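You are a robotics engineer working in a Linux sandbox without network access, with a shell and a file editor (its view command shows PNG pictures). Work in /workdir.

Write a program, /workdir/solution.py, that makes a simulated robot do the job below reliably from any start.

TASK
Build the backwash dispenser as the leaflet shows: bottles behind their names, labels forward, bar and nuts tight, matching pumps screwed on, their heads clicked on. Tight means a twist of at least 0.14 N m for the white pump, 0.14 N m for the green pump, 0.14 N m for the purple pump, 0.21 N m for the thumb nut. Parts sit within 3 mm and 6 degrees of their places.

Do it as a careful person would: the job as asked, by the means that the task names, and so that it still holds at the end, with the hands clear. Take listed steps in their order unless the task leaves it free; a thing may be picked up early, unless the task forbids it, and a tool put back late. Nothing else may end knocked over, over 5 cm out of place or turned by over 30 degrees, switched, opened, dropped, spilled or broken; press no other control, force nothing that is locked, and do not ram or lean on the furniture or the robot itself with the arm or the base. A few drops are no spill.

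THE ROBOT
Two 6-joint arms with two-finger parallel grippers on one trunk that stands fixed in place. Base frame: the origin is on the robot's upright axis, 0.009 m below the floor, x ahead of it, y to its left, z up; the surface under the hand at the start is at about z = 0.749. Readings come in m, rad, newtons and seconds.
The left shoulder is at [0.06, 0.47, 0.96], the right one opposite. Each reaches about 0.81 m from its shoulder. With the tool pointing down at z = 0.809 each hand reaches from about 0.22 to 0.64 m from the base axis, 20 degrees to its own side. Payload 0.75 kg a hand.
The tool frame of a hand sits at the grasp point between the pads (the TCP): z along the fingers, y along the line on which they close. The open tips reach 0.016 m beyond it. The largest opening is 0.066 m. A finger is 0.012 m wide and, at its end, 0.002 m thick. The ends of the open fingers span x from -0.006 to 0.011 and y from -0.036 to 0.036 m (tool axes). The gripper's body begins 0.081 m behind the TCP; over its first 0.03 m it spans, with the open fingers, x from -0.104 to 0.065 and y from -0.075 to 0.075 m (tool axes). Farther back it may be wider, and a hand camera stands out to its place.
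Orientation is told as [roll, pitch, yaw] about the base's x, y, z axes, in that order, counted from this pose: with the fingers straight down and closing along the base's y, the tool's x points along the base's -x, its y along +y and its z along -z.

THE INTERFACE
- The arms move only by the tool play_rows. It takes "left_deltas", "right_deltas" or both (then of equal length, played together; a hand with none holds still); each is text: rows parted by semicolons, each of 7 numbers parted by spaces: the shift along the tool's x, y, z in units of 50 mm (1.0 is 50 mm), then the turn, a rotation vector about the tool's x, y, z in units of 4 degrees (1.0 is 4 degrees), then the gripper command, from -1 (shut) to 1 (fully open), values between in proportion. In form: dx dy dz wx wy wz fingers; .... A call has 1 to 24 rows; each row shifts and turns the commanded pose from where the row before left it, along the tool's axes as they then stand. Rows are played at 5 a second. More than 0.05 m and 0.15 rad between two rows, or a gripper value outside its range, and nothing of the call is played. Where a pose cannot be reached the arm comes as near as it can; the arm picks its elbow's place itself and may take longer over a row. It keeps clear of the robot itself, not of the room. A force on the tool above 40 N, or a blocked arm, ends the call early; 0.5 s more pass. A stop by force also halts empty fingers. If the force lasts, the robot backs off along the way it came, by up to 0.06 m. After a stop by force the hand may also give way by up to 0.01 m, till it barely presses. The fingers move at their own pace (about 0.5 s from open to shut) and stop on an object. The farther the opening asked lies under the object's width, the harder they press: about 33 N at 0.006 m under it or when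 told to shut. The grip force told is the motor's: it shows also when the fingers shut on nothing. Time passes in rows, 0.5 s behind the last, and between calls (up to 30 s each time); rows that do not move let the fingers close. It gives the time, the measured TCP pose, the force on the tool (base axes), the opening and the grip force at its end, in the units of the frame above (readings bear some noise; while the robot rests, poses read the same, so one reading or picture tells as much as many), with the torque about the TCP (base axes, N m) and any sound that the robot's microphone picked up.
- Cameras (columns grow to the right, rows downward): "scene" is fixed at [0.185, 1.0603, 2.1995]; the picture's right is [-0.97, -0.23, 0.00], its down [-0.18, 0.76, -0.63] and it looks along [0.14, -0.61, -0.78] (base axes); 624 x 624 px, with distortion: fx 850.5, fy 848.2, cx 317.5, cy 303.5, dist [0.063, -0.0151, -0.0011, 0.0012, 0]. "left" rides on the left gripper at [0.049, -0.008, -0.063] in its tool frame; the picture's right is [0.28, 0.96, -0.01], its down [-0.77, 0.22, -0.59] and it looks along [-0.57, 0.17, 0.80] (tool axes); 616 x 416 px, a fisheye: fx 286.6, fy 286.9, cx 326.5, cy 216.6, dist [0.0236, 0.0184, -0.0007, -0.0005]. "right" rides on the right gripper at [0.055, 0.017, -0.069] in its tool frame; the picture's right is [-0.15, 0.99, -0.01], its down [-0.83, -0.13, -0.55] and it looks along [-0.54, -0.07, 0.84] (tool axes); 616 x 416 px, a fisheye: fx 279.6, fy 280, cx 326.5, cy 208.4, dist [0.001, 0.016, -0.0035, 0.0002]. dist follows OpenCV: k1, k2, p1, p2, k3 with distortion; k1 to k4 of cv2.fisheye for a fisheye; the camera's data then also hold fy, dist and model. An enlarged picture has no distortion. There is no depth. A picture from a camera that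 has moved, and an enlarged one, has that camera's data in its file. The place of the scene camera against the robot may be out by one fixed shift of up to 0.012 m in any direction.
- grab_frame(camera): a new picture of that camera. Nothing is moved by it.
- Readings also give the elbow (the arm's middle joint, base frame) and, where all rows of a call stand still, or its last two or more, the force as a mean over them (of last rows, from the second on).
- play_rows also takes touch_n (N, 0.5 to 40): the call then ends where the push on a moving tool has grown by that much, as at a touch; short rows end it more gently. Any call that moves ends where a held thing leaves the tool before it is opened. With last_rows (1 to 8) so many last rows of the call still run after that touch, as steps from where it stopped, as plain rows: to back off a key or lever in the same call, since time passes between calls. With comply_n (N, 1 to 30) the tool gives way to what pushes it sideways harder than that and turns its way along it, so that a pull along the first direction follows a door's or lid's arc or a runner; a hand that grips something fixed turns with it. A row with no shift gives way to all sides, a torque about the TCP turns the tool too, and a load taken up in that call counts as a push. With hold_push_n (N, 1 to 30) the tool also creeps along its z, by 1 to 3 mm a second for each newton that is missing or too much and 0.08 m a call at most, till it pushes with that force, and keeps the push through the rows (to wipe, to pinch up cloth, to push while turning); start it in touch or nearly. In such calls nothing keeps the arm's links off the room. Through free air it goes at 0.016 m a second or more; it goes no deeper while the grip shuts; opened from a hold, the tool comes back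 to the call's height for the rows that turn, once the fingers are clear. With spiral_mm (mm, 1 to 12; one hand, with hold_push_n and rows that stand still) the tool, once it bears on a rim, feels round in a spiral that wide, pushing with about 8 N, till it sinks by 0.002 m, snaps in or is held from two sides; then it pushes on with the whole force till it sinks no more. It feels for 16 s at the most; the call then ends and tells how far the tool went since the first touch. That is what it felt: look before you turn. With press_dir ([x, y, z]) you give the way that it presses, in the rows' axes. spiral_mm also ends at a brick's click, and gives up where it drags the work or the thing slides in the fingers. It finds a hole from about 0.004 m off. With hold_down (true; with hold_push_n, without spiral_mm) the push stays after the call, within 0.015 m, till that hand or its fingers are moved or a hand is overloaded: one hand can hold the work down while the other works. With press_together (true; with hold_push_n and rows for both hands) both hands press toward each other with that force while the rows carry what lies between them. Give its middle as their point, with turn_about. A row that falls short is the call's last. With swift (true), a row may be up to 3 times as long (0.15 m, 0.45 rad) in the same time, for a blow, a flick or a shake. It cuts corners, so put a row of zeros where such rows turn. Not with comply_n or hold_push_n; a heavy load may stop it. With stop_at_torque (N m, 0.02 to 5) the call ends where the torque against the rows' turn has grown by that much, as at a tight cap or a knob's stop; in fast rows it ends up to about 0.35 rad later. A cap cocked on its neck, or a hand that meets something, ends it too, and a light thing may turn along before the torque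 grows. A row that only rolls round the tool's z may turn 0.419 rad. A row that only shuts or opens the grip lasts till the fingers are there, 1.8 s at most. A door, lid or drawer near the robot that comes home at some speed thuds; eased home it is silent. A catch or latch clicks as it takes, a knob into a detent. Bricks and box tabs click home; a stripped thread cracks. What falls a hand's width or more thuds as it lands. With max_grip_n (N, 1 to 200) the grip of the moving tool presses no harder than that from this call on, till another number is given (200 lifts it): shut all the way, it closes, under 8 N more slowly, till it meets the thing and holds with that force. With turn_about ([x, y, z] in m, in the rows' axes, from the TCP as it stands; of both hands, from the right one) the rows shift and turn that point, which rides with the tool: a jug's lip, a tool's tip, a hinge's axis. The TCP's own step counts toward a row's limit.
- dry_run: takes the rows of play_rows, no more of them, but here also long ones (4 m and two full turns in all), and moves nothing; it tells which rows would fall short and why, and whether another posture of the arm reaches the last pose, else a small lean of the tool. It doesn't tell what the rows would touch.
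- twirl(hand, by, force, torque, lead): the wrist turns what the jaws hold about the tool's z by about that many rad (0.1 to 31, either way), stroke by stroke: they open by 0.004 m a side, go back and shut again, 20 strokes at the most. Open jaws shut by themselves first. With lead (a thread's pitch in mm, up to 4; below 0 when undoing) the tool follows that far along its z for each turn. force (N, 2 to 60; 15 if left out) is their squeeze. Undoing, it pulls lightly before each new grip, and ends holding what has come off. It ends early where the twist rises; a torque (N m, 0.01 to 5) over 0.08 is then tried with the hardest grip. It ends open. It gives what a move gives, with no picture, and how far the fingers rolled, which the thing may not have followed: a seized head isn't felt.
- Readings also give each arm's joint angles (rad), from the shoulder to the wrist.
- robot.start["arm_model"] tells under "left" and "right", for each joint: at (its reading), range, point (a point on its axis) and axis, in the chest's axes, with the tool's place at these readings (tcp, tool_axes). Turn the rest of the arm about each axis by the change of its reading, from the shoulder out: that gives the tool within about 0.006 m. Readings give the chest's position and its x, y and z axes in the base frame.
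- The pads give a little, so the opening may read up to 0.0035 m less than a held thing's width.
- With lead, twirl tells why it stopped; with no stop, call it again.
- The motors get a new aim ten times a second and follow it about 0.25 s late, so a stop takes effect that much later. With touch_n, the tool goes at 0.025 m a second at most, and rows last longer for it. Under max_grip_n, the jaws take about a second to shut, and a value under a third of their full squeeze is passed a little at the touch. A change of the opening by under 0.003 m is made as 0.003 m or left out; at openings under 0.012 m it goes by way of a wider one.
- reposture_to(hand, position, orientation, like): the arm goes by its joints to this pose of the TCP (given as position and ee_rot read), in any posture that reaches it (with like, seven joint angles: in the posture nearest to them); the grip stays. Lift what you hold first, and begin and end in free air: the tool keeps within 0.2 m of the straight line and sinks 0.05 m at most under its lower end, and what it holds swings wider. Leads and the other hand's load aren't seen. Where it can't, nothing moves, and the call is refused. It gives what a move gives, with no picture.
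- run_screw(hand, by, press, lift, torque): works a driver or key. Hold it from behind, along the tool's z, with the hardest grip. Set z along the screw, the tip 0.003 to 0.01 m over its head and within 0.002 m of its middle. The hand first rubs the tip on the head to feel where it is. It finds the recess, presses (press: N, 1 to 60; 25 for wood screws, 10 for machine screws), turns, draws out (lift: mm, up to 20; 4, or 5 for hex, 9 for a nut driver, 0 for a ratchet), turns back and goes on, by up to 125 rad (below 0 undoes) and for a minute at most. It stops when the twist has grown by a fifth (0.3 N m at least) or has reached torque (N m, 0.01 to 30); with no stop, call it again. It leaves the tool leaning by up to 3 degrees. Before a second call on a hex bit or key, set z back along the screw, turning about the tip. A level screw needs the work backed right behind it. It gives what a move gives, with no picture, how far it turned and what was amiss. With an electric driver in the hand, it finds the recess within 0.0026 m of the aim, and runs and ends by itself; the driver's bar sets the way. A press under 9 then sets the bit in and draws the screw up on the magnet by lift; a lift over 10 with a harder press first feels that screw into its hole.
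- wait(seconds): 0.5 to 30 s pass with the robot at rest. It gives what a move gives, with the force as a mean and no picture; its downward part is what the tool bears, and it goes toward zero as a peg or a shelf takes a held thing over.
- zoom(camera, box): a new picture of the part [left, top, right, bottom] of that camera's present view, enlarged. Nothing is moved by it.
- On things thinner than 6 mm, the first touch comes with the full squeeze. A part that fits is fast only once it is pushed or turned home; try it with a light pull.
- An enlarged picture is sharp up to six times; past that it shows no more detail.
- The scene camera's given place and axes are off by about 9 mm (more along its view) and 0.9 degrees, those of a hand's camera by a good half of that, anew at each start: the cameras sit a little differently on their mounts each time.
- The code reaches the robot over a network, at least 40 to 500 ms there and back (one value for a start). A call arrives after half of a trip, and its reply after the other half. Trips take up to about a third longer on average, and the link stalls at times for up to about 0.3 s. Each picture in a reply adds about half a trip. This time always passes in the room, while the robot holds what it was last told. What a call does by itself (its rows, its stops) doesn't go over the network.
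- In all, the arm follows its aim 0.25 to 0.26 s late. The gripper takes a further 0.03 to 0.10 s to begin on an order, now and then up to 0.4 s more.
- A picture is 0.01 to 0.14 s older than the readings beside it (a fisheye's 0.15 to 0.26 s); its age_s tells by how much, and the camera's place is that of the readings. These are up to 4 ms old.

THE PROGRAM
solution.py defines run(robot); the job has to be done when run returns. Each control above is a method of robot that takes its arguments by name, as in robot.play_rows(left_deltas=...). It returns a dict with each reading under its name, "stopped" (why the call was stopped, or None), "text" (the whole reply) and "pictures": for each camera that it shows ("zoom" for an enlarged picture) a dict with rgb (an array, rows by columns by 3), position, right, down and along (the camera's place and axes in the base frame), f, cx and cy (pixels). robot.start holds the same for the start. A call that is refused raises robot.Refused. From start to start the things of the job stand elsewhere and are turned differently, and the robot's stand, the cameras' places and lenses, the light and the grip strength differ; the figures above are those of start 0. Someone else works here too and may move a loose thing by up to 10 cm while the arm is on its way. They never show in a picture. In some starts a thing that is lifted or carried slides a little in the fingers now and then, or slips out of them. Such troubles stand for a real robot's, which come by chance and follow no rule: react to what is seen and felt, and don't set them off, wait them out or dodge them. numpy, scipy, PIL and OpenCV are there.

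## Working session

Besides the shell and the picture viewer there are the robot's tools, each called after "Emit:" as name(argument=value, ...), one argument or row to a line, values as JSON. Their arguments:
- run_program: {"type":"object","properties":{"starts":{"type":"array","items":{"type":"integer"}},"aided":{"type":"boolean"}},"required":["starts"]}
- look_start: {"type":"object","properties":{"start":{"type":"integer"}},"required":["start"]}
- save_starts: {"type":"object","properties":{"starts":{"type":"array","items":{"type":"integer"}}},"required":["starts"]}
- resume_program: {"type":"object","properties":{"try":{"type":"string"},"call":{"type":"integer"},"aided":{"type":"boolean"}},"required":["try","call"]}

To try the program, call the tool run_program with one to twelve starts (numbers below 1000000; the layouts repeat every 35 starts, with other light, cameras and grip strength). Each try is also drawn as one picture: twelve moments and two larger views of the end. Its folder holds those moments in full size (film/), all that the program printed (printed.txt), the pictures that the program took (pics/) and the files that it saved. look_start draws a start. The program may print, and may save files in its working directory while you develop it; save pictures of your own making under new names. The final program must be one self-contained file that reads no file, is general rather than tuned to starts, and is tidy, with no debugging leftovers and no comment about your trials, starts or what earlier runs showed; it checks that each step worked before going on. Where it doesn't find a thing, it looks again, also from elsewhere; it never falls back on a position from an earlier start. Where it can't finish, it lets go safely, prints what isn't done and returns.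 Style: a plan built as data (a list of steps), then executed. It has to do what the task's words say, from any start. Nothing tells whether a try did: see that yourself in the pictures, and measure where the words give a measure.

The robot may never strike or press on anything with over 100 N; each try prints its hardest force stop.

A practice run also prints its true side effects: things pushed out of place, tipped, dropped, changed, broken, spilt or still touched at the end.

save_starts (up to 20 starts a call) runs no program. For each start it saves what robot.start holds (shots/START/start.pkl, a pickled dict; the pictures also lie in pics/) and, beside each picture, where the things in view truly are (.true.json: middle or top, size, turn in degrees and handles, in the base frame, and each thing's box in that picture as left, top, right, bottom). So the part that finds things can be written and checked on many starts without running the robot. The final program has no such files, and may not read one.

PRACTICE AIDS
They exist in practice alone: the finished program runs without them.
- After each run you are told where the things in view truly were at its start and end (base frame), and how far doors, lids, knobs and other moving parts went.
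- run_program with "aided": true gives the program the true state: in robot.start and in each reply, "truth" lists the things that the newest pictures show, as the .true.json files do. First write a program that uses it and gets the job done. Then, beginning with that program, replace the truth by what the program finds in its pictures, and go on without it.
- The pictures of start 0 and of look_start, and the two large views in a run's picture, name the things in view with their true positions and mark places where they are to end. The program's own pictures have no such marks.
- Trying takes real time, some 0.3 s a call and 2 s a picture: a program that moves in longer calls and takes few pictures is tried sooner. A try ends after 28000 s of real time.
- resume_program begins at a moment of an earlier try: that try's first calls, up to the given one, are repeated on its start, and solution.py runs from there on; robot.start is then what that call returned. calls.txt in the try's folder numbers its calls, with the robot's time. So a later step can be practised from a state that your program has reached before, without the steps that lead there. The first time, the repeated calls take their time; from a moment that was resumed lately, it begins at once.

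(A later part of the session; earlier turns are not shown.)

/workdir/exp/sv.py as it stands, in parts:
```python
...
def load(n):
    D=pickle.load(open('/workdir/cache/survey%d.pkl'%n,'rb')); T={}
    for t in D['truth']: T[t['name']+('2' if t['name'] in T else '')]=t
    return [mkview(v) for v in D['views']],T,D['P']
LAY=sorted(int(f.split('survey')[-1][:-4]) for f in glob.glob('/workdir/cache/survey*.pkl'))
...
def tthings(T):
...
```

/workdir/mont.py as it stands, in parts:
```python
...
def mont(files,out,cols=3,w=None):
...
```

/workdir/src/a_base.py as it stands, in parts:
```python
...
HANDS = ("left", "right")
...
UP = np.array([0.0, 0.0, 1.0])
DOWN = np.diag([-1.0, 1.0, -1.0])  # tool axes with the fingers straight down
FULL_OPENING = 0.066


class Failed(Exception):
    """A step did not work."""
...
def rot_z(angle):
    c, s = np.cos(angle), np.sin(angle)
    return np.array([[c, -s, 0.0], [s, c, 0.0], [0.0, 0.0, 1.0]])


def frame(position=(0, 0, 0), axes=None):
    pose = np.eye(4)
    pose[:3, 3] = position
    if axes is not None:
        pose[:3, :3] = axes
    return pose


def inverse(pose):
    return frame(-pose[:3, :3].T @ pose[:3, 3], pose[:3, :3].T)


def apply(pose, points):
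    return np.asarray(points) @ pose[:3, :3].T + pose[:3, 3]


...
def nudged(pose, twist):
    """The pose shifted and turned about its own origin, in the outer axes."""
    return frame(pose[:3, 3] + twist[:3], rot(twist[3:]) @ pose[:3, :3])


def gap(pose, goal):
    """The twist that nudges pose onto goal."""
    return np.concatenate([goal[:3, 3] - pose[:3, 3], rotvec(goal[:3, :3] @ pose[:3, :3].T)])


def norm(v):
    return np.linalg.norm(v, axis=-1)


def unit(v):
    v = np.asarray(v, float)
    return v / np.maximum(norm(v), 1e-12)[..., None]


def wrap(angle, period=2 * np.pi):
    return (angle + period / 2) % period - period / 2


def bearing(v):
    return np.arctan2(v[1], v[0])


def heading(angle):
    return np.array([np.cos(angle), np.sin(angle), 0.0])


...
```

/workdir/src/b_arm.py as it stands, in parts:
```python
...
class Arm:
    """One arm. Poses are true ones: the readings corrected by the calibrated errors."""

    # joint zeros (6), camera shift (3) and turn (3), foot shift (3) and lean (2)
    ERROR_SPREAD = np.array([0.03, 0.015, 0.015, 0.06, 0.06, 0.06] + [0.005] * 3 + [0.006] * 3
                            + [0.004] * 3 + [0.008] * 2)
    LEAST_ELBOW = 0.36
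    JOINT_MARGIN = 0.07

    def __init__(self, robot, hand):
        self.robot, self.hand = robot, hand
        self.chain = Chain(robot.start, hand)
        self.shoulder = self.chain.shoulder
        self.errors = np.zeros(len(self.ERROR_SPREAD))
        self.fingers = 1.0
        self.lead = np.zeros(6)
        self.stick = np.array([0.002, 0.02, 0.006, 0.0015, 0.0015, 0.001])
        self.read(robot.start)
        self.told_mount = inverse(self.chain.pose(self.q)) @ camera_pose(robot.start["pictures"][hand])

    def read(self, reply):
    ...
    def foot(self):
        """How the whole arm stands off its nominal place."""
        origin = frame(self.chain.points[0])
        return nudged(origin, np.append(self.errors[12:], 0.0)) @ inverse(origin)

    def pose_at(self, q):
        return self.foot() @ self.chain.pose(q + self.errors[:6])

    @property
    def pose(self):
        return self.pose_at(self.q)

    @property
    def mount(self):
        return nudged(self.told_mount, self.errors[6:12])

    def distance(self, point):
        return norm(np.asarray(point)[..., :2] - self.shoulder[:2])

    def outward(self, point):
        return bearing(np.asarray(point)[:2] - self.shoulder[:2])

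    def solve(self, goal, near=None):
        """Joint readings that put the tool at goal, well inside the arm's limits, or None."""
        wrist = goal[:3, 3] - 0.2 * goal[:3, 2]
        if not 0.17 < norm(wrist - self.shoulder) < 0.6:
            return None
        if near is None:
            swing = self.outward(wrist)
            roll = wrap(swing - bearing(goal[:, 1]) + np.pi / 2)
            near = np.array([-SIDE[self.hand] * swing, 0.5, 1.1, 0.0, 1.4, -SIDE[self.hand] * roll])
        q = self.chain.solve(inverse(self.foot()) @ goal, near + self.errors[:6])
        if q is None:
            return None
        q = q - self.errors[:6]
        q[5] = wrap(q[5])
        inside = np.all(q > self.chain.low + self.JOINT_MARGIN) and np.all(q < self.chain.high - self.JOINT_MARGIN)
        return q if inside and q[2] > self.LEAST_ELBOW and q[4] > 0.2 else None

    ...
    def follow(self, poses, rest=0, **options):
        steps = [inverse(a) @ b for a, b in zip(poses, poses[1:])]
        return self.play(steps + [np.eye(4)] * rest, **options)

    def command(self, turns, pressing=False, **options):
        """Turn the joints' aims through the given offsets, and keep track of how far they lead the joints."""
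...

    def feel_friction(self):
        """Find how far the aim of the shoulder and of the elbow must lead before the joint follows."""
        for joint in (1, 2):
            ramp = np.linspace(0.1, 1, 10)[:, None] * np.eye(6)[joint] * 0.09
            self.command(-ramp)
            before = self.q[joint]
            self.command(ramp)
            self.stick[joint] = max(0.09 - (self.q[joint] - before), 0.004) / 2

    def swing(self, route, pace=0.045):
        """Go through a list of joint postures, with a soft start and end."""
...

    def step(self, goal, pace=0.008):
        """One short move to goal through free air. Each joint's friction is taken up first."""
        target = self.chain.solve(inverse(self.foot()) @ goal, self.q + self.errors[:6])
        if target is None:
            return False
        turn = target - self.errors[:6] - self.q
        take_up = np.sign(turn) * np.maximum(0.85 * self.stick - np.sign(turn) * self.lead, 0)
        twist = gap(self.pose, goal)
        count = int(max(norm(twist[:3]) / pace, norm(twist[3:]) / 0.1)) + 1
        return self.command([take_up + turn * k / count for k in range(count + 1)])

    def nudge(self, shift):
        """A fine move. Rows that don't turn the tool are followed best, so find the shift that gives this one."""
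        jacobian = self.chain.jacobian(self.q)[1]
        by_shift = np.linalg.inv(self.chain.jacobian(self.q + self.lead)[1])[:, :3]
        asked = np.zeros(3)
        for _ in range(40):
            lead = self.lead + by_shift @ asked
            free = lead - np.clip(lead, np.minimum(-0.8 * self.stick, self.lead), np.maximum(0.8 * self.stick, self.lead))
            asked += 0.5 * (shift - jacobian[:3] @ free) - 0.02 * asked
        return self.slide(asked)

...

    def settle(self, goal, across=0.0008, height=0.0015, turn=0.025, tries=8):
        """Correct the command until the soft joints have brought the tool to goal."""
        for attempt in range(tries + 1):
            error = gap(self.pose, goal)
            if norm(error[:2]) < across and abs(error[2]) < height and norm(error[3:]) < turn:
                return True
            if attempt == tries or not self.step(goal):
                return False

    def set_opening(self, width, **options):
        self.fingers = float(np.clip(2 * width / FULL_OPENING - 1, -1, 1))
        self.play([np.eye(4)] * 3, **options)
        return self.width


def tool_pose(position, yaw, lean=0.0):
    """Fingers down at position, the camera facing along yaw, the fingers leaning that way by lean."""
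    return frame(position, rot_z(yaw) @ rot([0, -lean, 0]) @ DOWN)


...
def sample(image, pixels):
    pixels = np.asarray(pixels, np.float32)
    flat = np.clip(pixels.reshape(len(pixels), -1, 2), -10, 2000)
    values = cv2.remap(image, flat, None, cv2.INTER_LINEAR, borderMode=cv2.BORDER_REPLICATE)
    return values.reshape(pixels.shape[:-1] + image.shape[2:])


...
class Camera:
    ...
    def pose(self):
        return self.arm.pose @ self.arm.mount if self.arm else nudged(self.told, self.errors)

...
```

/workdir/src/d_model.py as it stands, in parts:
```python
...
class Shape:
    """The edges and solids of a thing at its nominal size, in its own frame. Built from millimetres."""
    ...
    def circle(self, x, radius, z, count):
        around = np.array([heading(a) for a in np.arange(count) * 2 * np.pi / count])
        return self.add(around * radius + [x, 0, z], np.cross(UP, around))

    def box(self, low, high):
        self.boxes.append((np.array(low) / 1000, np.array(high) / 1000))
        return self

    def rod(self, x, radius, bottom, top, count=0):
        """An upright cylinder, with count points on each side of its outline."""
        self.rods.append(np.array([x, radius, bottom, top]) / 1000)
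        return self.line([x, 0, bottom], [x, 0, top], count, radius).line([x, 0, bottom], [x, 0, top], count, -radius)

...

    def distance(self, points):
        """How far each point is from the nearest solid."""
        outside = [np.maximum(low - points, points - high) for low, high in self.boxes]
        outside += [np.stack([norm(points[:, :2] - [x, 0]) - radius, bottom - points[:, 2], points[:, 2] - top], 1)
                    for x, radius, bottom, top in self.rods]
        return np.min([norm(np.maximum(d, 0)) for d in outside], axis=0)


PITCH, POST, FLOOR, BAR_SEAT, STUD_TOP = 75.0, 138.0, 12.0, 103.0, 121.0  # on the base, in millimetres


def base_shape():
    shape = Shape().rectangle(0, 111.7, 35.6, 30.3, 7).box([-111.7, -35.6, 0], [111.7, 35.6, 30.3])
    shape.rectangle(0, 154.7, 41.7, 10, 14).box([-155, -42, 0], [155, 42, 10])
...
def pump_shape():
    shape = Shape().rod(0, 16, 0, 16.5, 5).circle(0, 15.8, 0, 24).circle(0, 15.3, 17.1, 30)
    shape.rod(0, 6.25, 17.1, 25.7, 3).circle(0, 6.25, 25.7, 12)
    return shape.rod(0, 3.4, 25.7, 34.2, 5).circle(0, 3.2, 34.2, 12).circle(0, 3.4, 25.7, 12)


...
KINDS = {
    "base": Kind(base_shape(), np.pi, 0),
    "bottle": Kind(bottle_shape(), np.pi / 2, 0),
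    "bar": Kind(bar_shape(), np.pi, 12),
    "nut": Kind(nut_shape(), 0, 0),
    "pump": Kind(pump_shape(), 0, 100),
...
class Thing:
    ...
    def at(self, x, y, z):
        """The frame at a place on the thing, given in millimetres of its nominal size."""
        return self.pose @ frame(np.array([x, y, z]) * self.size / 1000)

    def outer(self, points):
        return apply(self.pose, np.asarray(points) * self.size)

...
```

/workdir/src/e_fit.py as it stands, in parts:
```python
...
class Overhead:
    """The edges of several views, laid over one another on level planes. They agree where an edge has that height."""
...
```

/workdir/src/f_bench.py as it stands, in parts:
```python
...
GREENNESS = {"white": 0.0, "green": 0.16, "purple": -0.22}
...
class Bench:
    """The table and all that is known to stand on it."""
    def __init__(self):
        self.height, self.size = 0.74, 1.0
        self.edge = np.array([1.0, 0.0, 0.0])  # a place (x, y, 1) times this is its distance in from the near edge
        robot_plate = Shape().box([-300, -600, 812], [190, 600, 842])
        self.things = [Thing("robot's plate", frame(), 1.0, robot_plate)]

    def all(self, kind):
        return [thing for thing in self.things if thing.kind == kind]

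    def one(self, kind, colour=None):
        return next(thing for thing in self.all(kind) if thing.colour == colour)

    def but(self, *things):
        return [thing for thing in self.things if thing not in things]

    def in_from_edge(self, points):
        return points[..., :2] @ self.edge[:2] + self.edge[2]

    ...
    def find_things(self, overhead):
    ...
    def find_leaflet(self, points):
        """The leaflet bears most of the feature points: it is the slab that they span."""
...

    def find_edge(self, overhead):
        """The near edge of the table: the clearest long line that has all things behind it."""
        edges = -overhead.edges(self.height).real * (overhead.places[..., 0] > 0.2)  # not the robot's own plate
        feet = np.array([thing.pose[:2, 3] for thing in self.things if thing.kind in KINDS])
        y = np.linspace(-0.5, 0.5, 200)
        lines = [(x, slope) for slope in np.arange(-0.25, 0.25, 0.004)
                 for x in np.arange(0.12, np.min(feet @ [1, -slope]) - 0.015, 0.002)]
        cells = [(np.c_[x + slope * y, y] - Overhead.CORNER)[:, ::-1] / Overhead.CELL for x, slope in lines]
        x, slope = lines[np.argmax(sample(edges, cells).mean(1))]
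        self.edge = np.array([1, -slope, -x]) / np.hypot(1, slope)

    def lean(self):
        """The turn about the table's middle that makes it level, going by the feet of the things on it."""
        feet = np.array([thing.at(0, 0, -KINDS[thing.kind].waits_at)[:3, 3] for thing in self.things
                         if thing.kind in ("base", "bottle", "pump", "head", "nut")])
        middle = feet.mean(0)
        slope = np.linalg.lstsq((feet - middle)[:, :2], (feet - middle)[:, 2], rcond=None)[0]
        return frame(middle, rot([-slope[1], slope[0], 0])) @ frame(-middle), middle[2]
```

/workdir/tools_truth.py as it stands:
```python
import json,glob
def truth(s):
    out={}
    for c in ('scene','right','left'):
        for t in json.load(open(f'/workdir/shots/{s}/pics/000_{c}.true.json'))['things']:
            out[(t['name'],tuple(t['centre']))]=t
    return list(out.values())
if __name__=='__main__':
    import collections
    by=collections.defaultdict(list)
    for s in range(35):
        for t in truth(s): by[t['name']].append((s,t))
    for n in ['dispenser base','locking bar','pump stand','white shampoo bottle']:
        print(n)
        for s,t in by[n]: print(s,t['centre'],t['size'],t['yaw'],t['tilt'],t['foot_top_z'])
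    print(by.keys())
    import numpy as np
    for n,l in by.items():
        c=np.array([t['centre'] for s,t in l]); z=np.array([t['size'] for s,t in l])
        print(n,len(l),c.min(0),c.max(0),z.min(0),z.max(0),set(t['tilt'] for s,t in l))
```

```bash
cd /workdir; python3 - <<'EOF'
s=open('src/b_arm.py').read()
s=s.replace('''        self.stick = np.array([0.002, 0.02, 0.006, 0.0015, 0.0015, 0.001])
''','''        self.held, self.hold = None, None  # the thing in the fingers, and its pose in the tool's frame
''')
s=s.replace('''    def distance(self, point):''','''    @property
    def stick(self):
        """How far each joint's aim has to lead before the joint follows."""
        return np.array([0.003, 0.007 + 0.028 * self.distance(self.chain.pose(self.q)[:3, 3]), 0.008, 0.0015, 0.0015, 0.001])

    def distance(self, point):''')
s=s.replace('''    def solve(self, goal, near=None):''','''    def strain(self, poses):
        """How ill each of many tool poses suits the arm: 0 at ease, 1 nearly stretched, infinite out of reach."""
        wrist = poses[..., :3, 3] - WRIST * poses[..., :3, 2] - self.shoulder
        stretch, out = norm(wrist), unit(wrist * [1, 1, 0])
        slope = (np.arcsin(wrist[..., 2] / stretch) - np.arccos(np.minimum(stretch / 0.606, 1)))[..., None]
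        forearm = out * np.cos(slope) + UP * np.sin(slope)
        hinge = unit(np.cross(forearm, poses[..., :3, 2]))
        twist, pitch = angle_between(hinge, np.cross(UP, out)), angle_between(forearm, poses[..., :3, 2])
        roll = angle_between(hinge, poses[..., :3, 1])
        reached = (stretch > 0.22) & (stretch < 0.584) & (pitch > 0.2) & (pitch < 2.0) & (twist < 1.5) & (roll < 2.7)
        strain = (np.maximum(stretch - 0.5, 0) / 0.07) ** 2 + 0.02 * roll ** 2 + 0.2 * twist ** 2 / pitch
        return np.where(reached, strain + 2 * np.maximum(0.6 - pitch, 0), np.inf)

    def solve(self, goal, near=None):''')
s=s.replace("goal[:3, 3] - 0.2 * goal[:3, 2]","goal[:3, 3] - WRIST * goal[:3, 2]").replace("< 0.6:\n","< 0.61:\n").replace("LEAST_ELBOW = 0.36","LEAST_ELBOW = 0.22").replace("q[4] > 0.2 else","q[4] > 0.08 else")
a=s.index('    def feel_friction'); b=s.index('    def step(self')
s=s[:a]+'''    def swing(self, route, pace=0.04):
        """Go through a list of joint postures, with a soft start and end."""
        route = np.array([self.q] + list(route))
        fine = np.vstack([np.linspace(a, b, 16, endpoint=False) for a, b in zip(route, route[1:])] + [route[-1:]])
        poses = [self.pose_at(q) for q in fine]
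        twists = np.array([gap(a, b) for a, b in zip(poses, poses[1:])])
        rows = np.append(0, np.cumsum(np.maximum(norm(twists[:, :3]) / pace, norm(twists[:, 3:]) / 0.135) + 1e-9))
        speed = np.array([0.3, 0.7] + [1.0] * max(0, int(np.ceil(rows[-1] - 2.3))) + [0.75, 0.4, 0.15])
        marks = np.cumsum(speed) * rows[-1] / speed.sum()
        turns = np.array([np.interp(marks, rows, fine[:, j]) for j in range(6)]).T - self.q
        lead, stick = self.lead, 0.6 * self.stick
        for turn, change in zip(turns, np.diff(turns, axis=0, prepend=0)):
            lead = np.clip(lead + 2 * change, -stick, stick)
            turn += lead - self.lead
        return self.command(turns, rest=1)

'''+s[b:]
s=s.replace('''        steps = [inverse(a) @ b for a, b in zip(poses, poses[1:])]
''','''        steps = []
        for a, b in zip(poses, poses[1:]):
            twist = gap(a, b)
            count = int(max(norm(twist[:3]) / 0.049, norm(twist[3:]) / 0.148)) + 1
            between = [nudged(a, twist * k / count) for k in range(count + 1)]
            steps += [inverse(c) @ d for c, d in zip(between, between[1:])]
''')
s=s.replace('''        asked = np.zeros(3)
''','''        asked, stick = np.zeros(3), 0.8 * self.stick
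''').replace("np.minimum(-0.8 * self.stick, self.lead), np.maximum(0.8 * self.stick, self.lead)","np.minimum(-stick, self.lead), np.maximum(stick, self.lead)")
a=s.index('    def settle(self'); b=s.index('    def set_opening')
s=s[:a]+s[b:]
open('src/b_arm.py','w').write(s)
s=open('src/a_base.py').read()
s=s.replace('FULL_OPENING = 0.066\n','FULL_OPENING = 0.066\nWRIST = 0.2  # from the grasp point back to the middle of the wrist\n')
s=s.replace('def wrap(','''def angle_between(a, b):
    return np.arccos(np.clip(np.sum(a * b, -1), -1, 1))


def wrap(''')
open('src/a_base.py','w').write(s)

s=open('src/d_model.py').read()
a=s.index('    def distance(self, points):\n        """How far'); b=s.index('PITCH, POST')
s=s[:a]+'''    def distance(self, points):
        """How far each point is from the nearest solid, counted up to 0.1 m."""
        corners = np.reshape(self.boxes + [([x - r, -r, low], [x + r, r, high]) for x, r, low, high in self.rods], (-1, 3))
        near = np.all((points > corners.min(0) - 0.1) & (points < corners.max(0) + 0.1), -1)
        distances, points = np.full(near.shape, 0.1), points[near]
        outside = [np.maximum(low - points, points - high) for low, high in self.boxes]
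        outside += [np.stack([norm(points[:, :2] - [x, 0]) - radius, bottom - points[:, 2], points[:, 2] - top], 1)
                    for x, radius, bottom, top in self.rods]
        distances[near] = np.min([norm(np.maximum(d, 0)) for d in outside], axis=0, initial=0.1)
        return distances


'''+s[b:]
s=s.replace("shape.rod(0, 6.25, 17.1, 25.7, 3).circle(0, 6.25, 25.7, 12)","shape.rod(0, 6.25, 17.1, 25.7, 3).circle(0, 6.25, 25.7, 12).rod(0, 2, -85, 0, 8)")
open('src/d_model.py','w').write(s)

s=open('src/f_bench.py').read()
s=s.replace("self.edge = np.array([1.0, 0.0, 0.0])  # a place (x, y, 1) times this is its distance in from the near edge","self.edges = np.zeros((0, 3))  # a place (x, y, 1) times a row is its distance in from an edge of the table")
s=s.replace("return points[..., :2] @ self.edge[:2] + self.edge[2]","return np.min(points[..., :2] @ self.edges[:, :2].T + self.edges[:, 2], -1)")
a=s.index('    def find_edge'); b=s.index('    def lean(')
s=s[:a]+'''    def find_edges(self, overhead):
        """The near edge and the sides of the table: the clearest long lines that have all things behind them."""
        edges = overhead.edges(self.height) * (overhead.places[..., 0] > 0.2)  # not the robot's own plate
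        feet = np.array([thing.pose[:3, 3] for thing in self.things if thing.kind in KINDS])

        def clearest(angles, span):
            lines = [(angle, offset) for angle in angles
                     for offset in np.min(feet @ heading(angle)) - np.arange(0.02, 0.45, 0.002)]
            middle = np.array([0.45, 0.0, 0.0])
            places = np.array([middle + (offset - middle @ heading(angle)) * heading(angle)
                               + np.linspace(-span, span, 100)[:, None] * heading(angle + np.pi / 2) for angle, offset in lines])
            cells = (places[..., :2] - Overhead.CORNER)[..., ::-1] / Overhead.CELL
            along = np.float32(np.pad((edges * -np.exp(-2j * np.mean(angles))).real, ((0, 1), (1, 1))))
            angle, offset = lines[np.argmax(sample(along, cells + [1, 0]).mean(1))]
            self.edges = np.vstack([self.edges, [np.cos(angle), np.sin(angle), -offset]])
            return angle

        inward = clearest(np.arange(-0.25, 0.25, 0.004), 0.5)
        for side in (-1, 1):
            clearest(inward + side * np.pi / 2 + np.array([-0.01, 0, 0.01]), 0.2)

'''+s[b:]
open('src/f_bench.py','w').write(s)
EOF
cat > src/g_plan.py <<'EOF'


# ---------------------------------------------------------------- choosing grips, places and ways

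# In millimetres: height of the pads' middle on the thing, how far the tips reach past it, width of the thing there,
# opening to come with, free rise that it needs over its seat. In radians: greatest lean of the tool,
# direction of the fingers' flat side on the thing and how far that may be off.
Grip = namedtuple("Grip", "height depth width opening rise lean facing sector")
GRIPS = {
    "bottle": Grip(108, 8, 22.3, 46, 42, 0.7, 0, np.pi),
    "bar": Grip(3.5, 5, 41.2, 60, 45, 0.4, 0, 0.01),
    "nut": Grip(8.5, 5.5, 25.2, 40, 28, 0.8, 0, np.pi),
    "pump": Grip(9.5, 7, 30.3, 44, 95, 1.1, 0, np.pi),
    "head": Grip(15, 9, 22.5, 40, 26, 0.7, np.pi / 2, 0.7),
}
YAWS, LEANS = np.arange(48) * np.pi / 24, np.arange(12) / 10
ATTITUDES = np.array([[tool_pose([0, 0, 0], yaw, lean) for yaw in YAWS] for lean in LEANS])
TURNED = (np.arange(len(YAWS))[:, None] + np.arange(len(YAWS))) % len(YAWS)
PAD = 0.003  # the middle of the finger tips, along the tool's x
HOVER = 0.03
Leg = namedtuple("Leg", "arm grip goal cost")  # grip: the tool's pose in the thing's frame


def hand_balls(opening):
    """Balls that wrap the hand: middles in the tool's frame, and radii."""
    balls = [(3 + x * (6 + 23 * back), side * (500 * opening + 2 + y * 22 * back), 16 - 66 * back, 1 + 6 * back)
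             for back in (0, 0.15, 0.35, 0.65, 1) for x, y in ((-1, 0.3), (0, 1), (1, 0.3)) for side in (-1, 1)]
    balls += [(x, y, -85, 20) for x in (-12, 12) for y in range(-60, 61, 30)]
    balls += [(55, y, -77, 17) for y in (-10, 10)] + [(x, 0, -117, 34) for x in (-95, -50, 25)]
    balls += [(0, 0, z, 48) for z in (-125, -165, -205)]
    return np.array(balls) / 1000


def clearance(poses, balls, things, table):
    """The least room between the balls, carried to each of the poses, and the things or the table."""
    middles = poses[..., None, :3, 3] + balls[:, :3] @ np.swapaxes(poses[..., :3, :3], -1, -2)
    distances = middles[..., 2] - table
    for thing in things:
        distances = np.minimum(distances, thing.distance(middles))
    return np.min(distances - balls[:, 3], -1)


def grips_on(thing):
    """The tool's pose in the thing's frame, for each lean and yaw."""
    grip = GRIPS[thing.kind]
    return frame([0, 0, grip.height * thing.size / 1000]) @ ATTITUDES @ frame([-PAD, 0, -grip.depth / 1000])


def grip_costs(rig, thing, pose, rise, obstacles=None):
    """How ill each grip (arm, lean, yaw) suits the thing at pose. Without obstacles, only the reach counts."""
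    grip, tools = GRIPS[thing.kind], pose @ grips_on(thing)
    raised = frame(UP * rise) @ tools
    costs = np.array([0.7 * arm.strain(tools) + 0.3 * arm.strain(raised) for arm in rig.arms])
    off = np.abs(wrap(YAWS - grip.facing, np.pi))
    costs += np.where(off <= grip.sector, 0.2 * (off / grip.sector) ** 2 * (grip.sector < 1), np.inf)
    costs += np.where(LEANS <= grip.lean, LEANS ** 2, np.inf)[:, None]
    usable = np.isfinite(costs).any(0)
    if obstacles is not None:
        way = np.array([frame(UP * height) for height in (0.005, min(rise, HOVER))])[:, None] @ tools[usable]
        room = clearance(way, hand_balls(grip.opening * thing.size / 1000), obstacles, rig.bench.height).min(0)
        costs[:, usable] += np.where(room > 0, np.maximum(1 - room / 0.008, 0), np.inf)
    return costs


def cheapest_legs(first, second):
    """For each turn of the thing on its way, the least cost of one grip that serves both ends."""
    return (first[:, :, None] + second[:, :, TURNED]).min((0, 1, 3))


def best_leg(rig, thing, first, second, goal, turn):
    costs = first + second[:, :, TURNED[turn]]
    hand, lean, yaw = np.unravel_index(costs.argmin(), costs.shape)
    return Leg(rig.arms[hand], grips_on(thing)[lean, yaw], goal @ frame(axes=rot_z(YAWS[turn])), costs.min())


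def seat_rise(thing):
    return GRIPS[thing.kind].rise * thing.size / 1000


def pick_costs(rig, thing):
    return grip_costs(rig, thing, thing.pose, seat_rise(thing) if thing.kind == "pump" else HOVER, rig.bench.but(thing))


def direct_leg(rig, thing, seat):
    """The best single grip that takes the thing from where it is to its seat."""
    first, last = pick_costs(rig, thing), grip_costs(rig, thing, seat, seat_rise(thing), rig.bench.but(thing))
    return best_leg(rig, thing, first, last, seat, 0 if KINDS[thing.kind].period else cheapest_legs(first, last).argmin())


class Floor:
    """A map of the table in which each cell tells, bit by bit, which things are near. The last bit is the table's edge."""

    CELL = 0.004
    CORNER = np.array([0.0, -0.8])

    def __init__(self, bench, margins, edge_margin):
        places = self.CORNER + self.CELL * np.stack(np.indices((240, 400)), -1)
        self.bits = ((bench.in_from_edge(places) < edge_margin) | (places[..., 0] < 0.22)) << len(margins)
        for bit, (thing, margin) in enumerate(margins.items()):
            for height in (0.005, 0.016):
                self.bits |= (thing.distance(np.insert(places, 2, bench.height + height, -1)) < margin) << bit

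    def under(self, points):
        """The bits that any point in each set of points has."""
        cells = np.clip((points[..., :2] - self.CORNER) / self.CELL + 0.5, 0, np.array(self.bits.shape) - 1).astype(int)
        return np.bitwise_or.reduce(self.bits[cells[..., 0], cells[..., 1]], -1)


def footprint(thing):
    """Points some 2 cm apart that cover the thing as seen from above, in its own frame."""
    points = thing.shape.edges(10 * UP) * [thing.size, thing.size, 0]
    points = points[np.argsort(-norm(points))]
    return points[np.unique(np.round(points / 0.022), axis=0, return_index=True)[1]]


def staging_leg(rig, thing, seat, keep_clear=()):
    """The best way to a free place on the table from which one grip takes the thing to its seat."""
    bench = rig.bench
    others = bench.but(thing)
    small = thing.kind in ("nut", "head")
    margins = {other: 0.06 if small and other.kind in ("base", "bottle", "stand", "leaflet") else 0.025 for other in others}
    margins.update({ghost: 0.03 for ghost in keep_clear})
    margins.update({ghost: 0.07 for ghost in keep_clear[-1:] if small})
    floor = Floor(bench, margins, 0.015)
    first, last = pick_costs(rig, thing), grip_costs(rig, thing, seat, seat_rise(thing), None if keep_clear else others)
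    if not KINDS[thing.kind].period:
        last = np.broadcast_to(last.min(2, keepdims=True), last.shape)
    outlines = np.array([footprint(thing) @ rot_z(yaw).T for yaw in YAWS])

    def rated(place, obstacles=None):
        free = floor.under(place + outlines) == 0
        if not free.any():
            return np.inf, None
        middle = grip_costs(rig, thing, frame(place), HOVER, obstacles)
        costs = np.where(free, cheapest_legs(first, middle) + np.minimum(cheapest_legs(last, middle), 20), np.inf)
        way = norm(place - thing.pose[:3, 3]) + norm(place - seat[:3, 3])
        return costs.min() + way, best_leg(rig, thing, first, middle, frame(place), costs.argmin())

    places = [np.array([x, y, bench.height]) for x in np.arange(0.27, 0.63, 0.025) for y in np.arange(-0.55, 0.56, 0.025)]
    places.sort(key=lambda place: rated(place)[0])
    for first_place in range(0, 60, 6):
        cost, leg = min((rated(place, others) for place in places[first_place:first_place + 6]), key=lambda entry: entry[0])
        if np.isfinite(cost):
            return leg._replace(cost=cost)
    return Leg(None, None, None, np.inf)


STATIONS = np.array([-POST, -PITCH, 0, PITCH, POST]) / (2 * POST) + 0.5  # from one post to the other
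MOVING_PRICE = {"nut": 0.8, "head": 0.8, "bottle": 1.2, "bar": 3.0}
Pull = namedtuple("Pull", "end start goal")  # which post, from where to where


def base_faults(rig, posts):
    """For each pair of post places, by how much it misses what the arms need, and what it costs them."""
    stations = posts[:, None, 0] + STATIONS[:, None] * (posts[:, None, 1] - posts[:, None, 0])
    reach = {arm: arm.distance(stations) for arm in rig.arms}
    upright = np.minimum(*reach.values())
    along = 0.075 * unit(posts[:, 1] - posts[:, 0])
    pump_arm, bottle_arm, bar_arm = (rig.nearest_arm(rig.bench.all(kind)[0].pose[:3, 3]) for kind in ("pump", "bottle", "bar"))
    bar_wrist = np.minimum(bar_arm.distance(stations[:, 2] + along), bar_arm.distance(stations[:, 2] - along))
    missing = np.maximum(upright - 0.552, 0).sum(1) + np.maximum(reach[pump_arm][:, 1:4] - 0.655, 0).sum(1)
    cost = 12 * np.maximum(upright - 0.52, 0).sum(1) + np.clip((bar_wrist - 0.54) / 0.03, 0, 1) * 4 \
        + np.clip((reach[pump_arm] - 0.62) / 0.07, 0, 1).sum(1) * 1.5 \
        + np.clip((reach[bottle_arm][:, 1:4] - 0.63) / 0.05, 0, 1).sum(1) * 1.5
    return missing, cost


def towed(posts, ends, shifts):
    """Both posts along pulls on one of them. The other post trails like a trailer's axle."""
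    which = np.arange(len(posts))
    head, tail = posts[which, ends] @ [1, 1j], posts[which, 1 - ends] @ [1, 1j]
    shift = (shifts @ [1, 1j])[:, None] * np.linspace(0.125, 1, 8)
    length = np.abs(head - tail)[:, None]
    slant = 2 * np.arctan(np.tan(np.angle((head - tail)[:, None] / shift) / 2) * np.exp(-np.abs(shift) / length))
    head = head[:, None] + shift
    pair = np.stack([head, head - length * np.exp(1j * (np.angle(shift) + slant))], -1)
    pair = np.where(ends[:, None, None] == 0, pair, pair[..., ::-1])
    return np.stack([pair.real, pair.imag], -1)


def can_tow(arm, starts, shifts):
    """Roughly, whether the arm can hold a post all along each pull without pushing it out of the fingers."""
    ends = np.stack([starts, starts + shifts])
    out, way = unit(ends.mean(0) - arm.shoulder[:2]), unit(shifts)
    out = unit(out - np.maximum(np.sum(out * way, -1), 0)[:, None] * way)
    return (arm.distance(ends).max(0) < 0.555) | (arm.distance(ends - 0.12 * out).max(0) < 0.56)


def base_between(base, posts):
    return Thing("base", frame([*posts.mean(0), base.pose[2, 3]], rot_z(bearing(posts[1] - posts[0]))), base.size)


def plan_pulls(rig, chance):
    """Pulls that bring the base where each nut and pump can be turned from straight above.

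    Gives the pulls, the things that are in their way, and the base along that way.
    """
    bench, base = rig.bench, rig.bench.one("base")
    posts = base.outer([[-POST / 1000, 0, 0], [POST / 1000, 0, 0]])[None, :, :2]
    rim = footprint(base)
    here = np.vstack([apply(base.pose, rim + UP * height) for height in (0.005, 0.016)])
    others = [thing for thing in bench.but(base) if thing.kind != "pump"]
    margins = {thing: min(0.02, thing.distance(here).min() - 0.004) for thing in others}
    on_the_way = Floor(bench, margins, min(0.003, bench.in_from_edge(here).min() - 0.004))
    at_the_end = Floor(bench, {t: 0.055 if t.kind in ("nut", "head") else m for t, m in margins.items()}, 0.0)
    prices = np.array([MOVING_PRICE.get(thing.kind, 1000) for thing in others] + [1000])

    def touched(floor, pairs):
        along = unit(pairs[..., 1, :] - pairs[..., 0, :])
        axes = np.stack([along, along[..., ::-1] * [-1, 1]], -2)
        return floor.under((pairs.mean(-2, keepdims=True) + rim[:, :2] @ axes).reshape(len(pairs), -1, 2))

    def price(bits):
        return (bits[:, None] >> np.arange(len(prices)) & 1) @ prices

    spent, bits, stories, best = np.zeros(1), np.zeros(1, int), [()], (500, None, None)
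    for _ in range(6):
        missing, cost = base_faults(rig, posts)
        in_the_way = bits | touched(at_the_end, posts)
        total = spent + cost + price(in_the_way) + 1000 * (missing > 0)
        if total.min() < best[0]:
            best = total.min(), stories[total.argmin()], in_the_way[total.argmin()]
        promise = spent + 0.5 * cost + price(bits) + 12 * missing
        order = [k for k in np.argsort(promise) if spent[k] + price(bits[k:k + 1])[0] + 1 < best[0]]
        if not order:
            break
        distinct = np.sort(np.unique(np.round(posts[order] / 0.035), axis=0, return_index=True)[1])[:150]
        parents = chance.choice(np.array(order)[distinct], 24000)
        ends = chance.integers(2, size=len(parents))
        shifts = unit(chance.normal(size=(len(parents), 2))) * (0.012 + 0.29 * chance.random((len(parents), 1)) ** 1.5)
        starts = posts[parents, ends]
        held = np.any([can_tow(arm, starts, shifts) for arm in rig.arms], axis=0)
        steady = np.sum(shifts * unit(posts[parents, 1 - ends] - starts), -1) < 0.09
        parents, ends, shifts, starts = (values[held & steady] for values in (parents, ends, shifts, starts))
        ways = towed(posts[parents], ends, shifts)
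        posts, spent, bits = ways[:, -1], spent[parents] + 1 + 3 * norm(shifts), bits[parents] | touched(on_the_way, ways)
        stories = [stories[parent] + ((Pull(end, start, start + shift), way),)
                   for parent, end, start, shift, way in zip(parents, ends, starts, shifts, ways)]
    _, story, in_the_way = best
    if story is None:
        raise Failed("there is no way to draw the base within reach")
    ghosts = [base] + [base_between(base, pair) for _, way in story for pair in way]
    return [pull for pull, _ in story], [thing for bit, thing in enumerate(others) if in_the_way >> bit & 1], ghosts
EOF
cat > exp/fake.py <<'EOF'
exec(open('exp/sv.py').read())
from tools_truth import truth as truth0
class FR: pass
class FRig:
    def nearest_arm(self,p): return min(self.arms,key=lambda a:a.distance(p))
def fake(n):
    r=FR(); r.start=pickle.load(open(f'shots/{n}/start.pkl','rb')); rig=FRig(); rig.arms=[Arm(r,h) for h in HANDS]
    f=f'cache/bench{n}.pkl'; B=rig.bench=Bench()
    if n in LAY:
        if not os.path.exists(f):
            V,T,P=load(n); B.find_leaflet(P); O=Overhead(V[-14:]); B.find_things(O); B.find_edges(O); L=B.one('leaflet'); pickle.dump((B.edges,L.pose,L.shape.boxes),open(f,'wb')); B=rig.bench=Bench()
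        B.edges,P,bx=pickle.load(open(f,'rb')); sh=Shape(); sh.boxes=bx; B.things.append(Thing('leaflet',P,1,sh))
    T={}
    for t in (load(n)[1].values() if n in LAY else truth0(n)): T[t['name']+('2' if t['name'] in T else '')]=t
    for nm,t in tthings(T).items():
        t.colour=next((c for c in GREENNESS if c in nm),None); B.things.append(t)
    b=B.one('base'); B.height,B.size=b.pose[2,3],b.size
    B.things.append(Thing('rest',B.one('bar').at(0,0,-12),B.size,Shape().rod(0,58,0,10)))
    feet=np.array([p.at(0,0,-100)[:3,3] for p in B.all('pump')]); B.things.append(Thing('stand',frame(feet.mean(0),rot_z(bearing(feet[0]-feet[1]))),B.size,Shape().box([-95,-22,0],[95,22,99]).box([-95,-30,0],[95,30,8])))
    if n not in LAY:
        x=min(t.outer(t.shape.points)[:,0].min() for t in B.things if t.kind in KINDS)-.03; B.edges=np.array([[1,0,-x],[0,1,.57],[0,-1,.57]])
        if 'leaflet' in T: t=T['leaflet']; B.things.append(Thing('leaflet',frame(t['centre'],rot_z(np.radians(t['yaw']))),1,Shape().box(-500*np.array(t['size']),np.array(t['size'])*[500,500,-300])))
        else: B.things.append(Thing('leaflet',frame(),1,Shape().box([720,-200,700],[900,250,800])))
    return rig
import os
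K=270
def px(p): return (int((0.6-p[1])*K),int((0.8-p[0])*K))
def plot(rig,ghosts=(),label=''):
    im=np.full((int(.65*K),int(1.2*K),3),235,np.uint8); B=rig.bench
    g=np.stack(np.indices(im.shape[:2]),-1); pl=np.array([.8,.6])-g/K; im[B.in_from_edge(pl)<0]=170
    for y in(.47,-.47): cv2.circle(im,px((.06,y)),int(.552*K),(200,200,120),1)
    for t in B.things:
        col={'green':(0,160,0),'purple':(160,0,160),'white':(255,160,100)}.get(t.colour,{'stand':(0,120,200),'rest':(0,120,200),'bar':(110,110,110),'leaflet':(0,200,255)}.get(t.kind,(0,0,0)))
        for h in(.005,.016): im[t.distance(np.insert(pl,2,B.height+h,-1))<.001]=col
    for i,b in enumerate(ghosts):
        if i%4==0 or i==len(ghosts)-1: cv2.polylines(im,[np.array([px(p) for p in b.outer(np.array([[1,1,0],[1,-1,0],[-1,-1,0],[-1,1,0]])*[.155,.042,0])])],True,(0,0,255) if i==len(ghosts)-1 else (150,150,255),2 if i==len(ghosts)-1 else 1)
    cv2.putText(im,label,(3,12),0,.4,(0,0,0)); im[-1]=0; im[:,-1]=0
    return im
EOF
cat > /tmp/a.py <<'EOF'
exec(open('exp/fake.py').read())
ims=[];t0=time.time()
for n in range(35):
    rig=fake(n); t1=time.time()
    try: p,w,g=plan_pulls(rig,np.random.default_rng(0))
    except Failed: p,w,g=[],[],[]; print(n,'fail')
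    ims.append(plot(rig,g,'%d: %d pulls %s %.0fs'%(n,len(p),','.join(t.kind for t in w),time.time()-t1)))
mont(ims,'v/a.png',6); print(time.time()-t0)
EOF
python3 /tmp/a.py
```

```text
157.24491143226624
```

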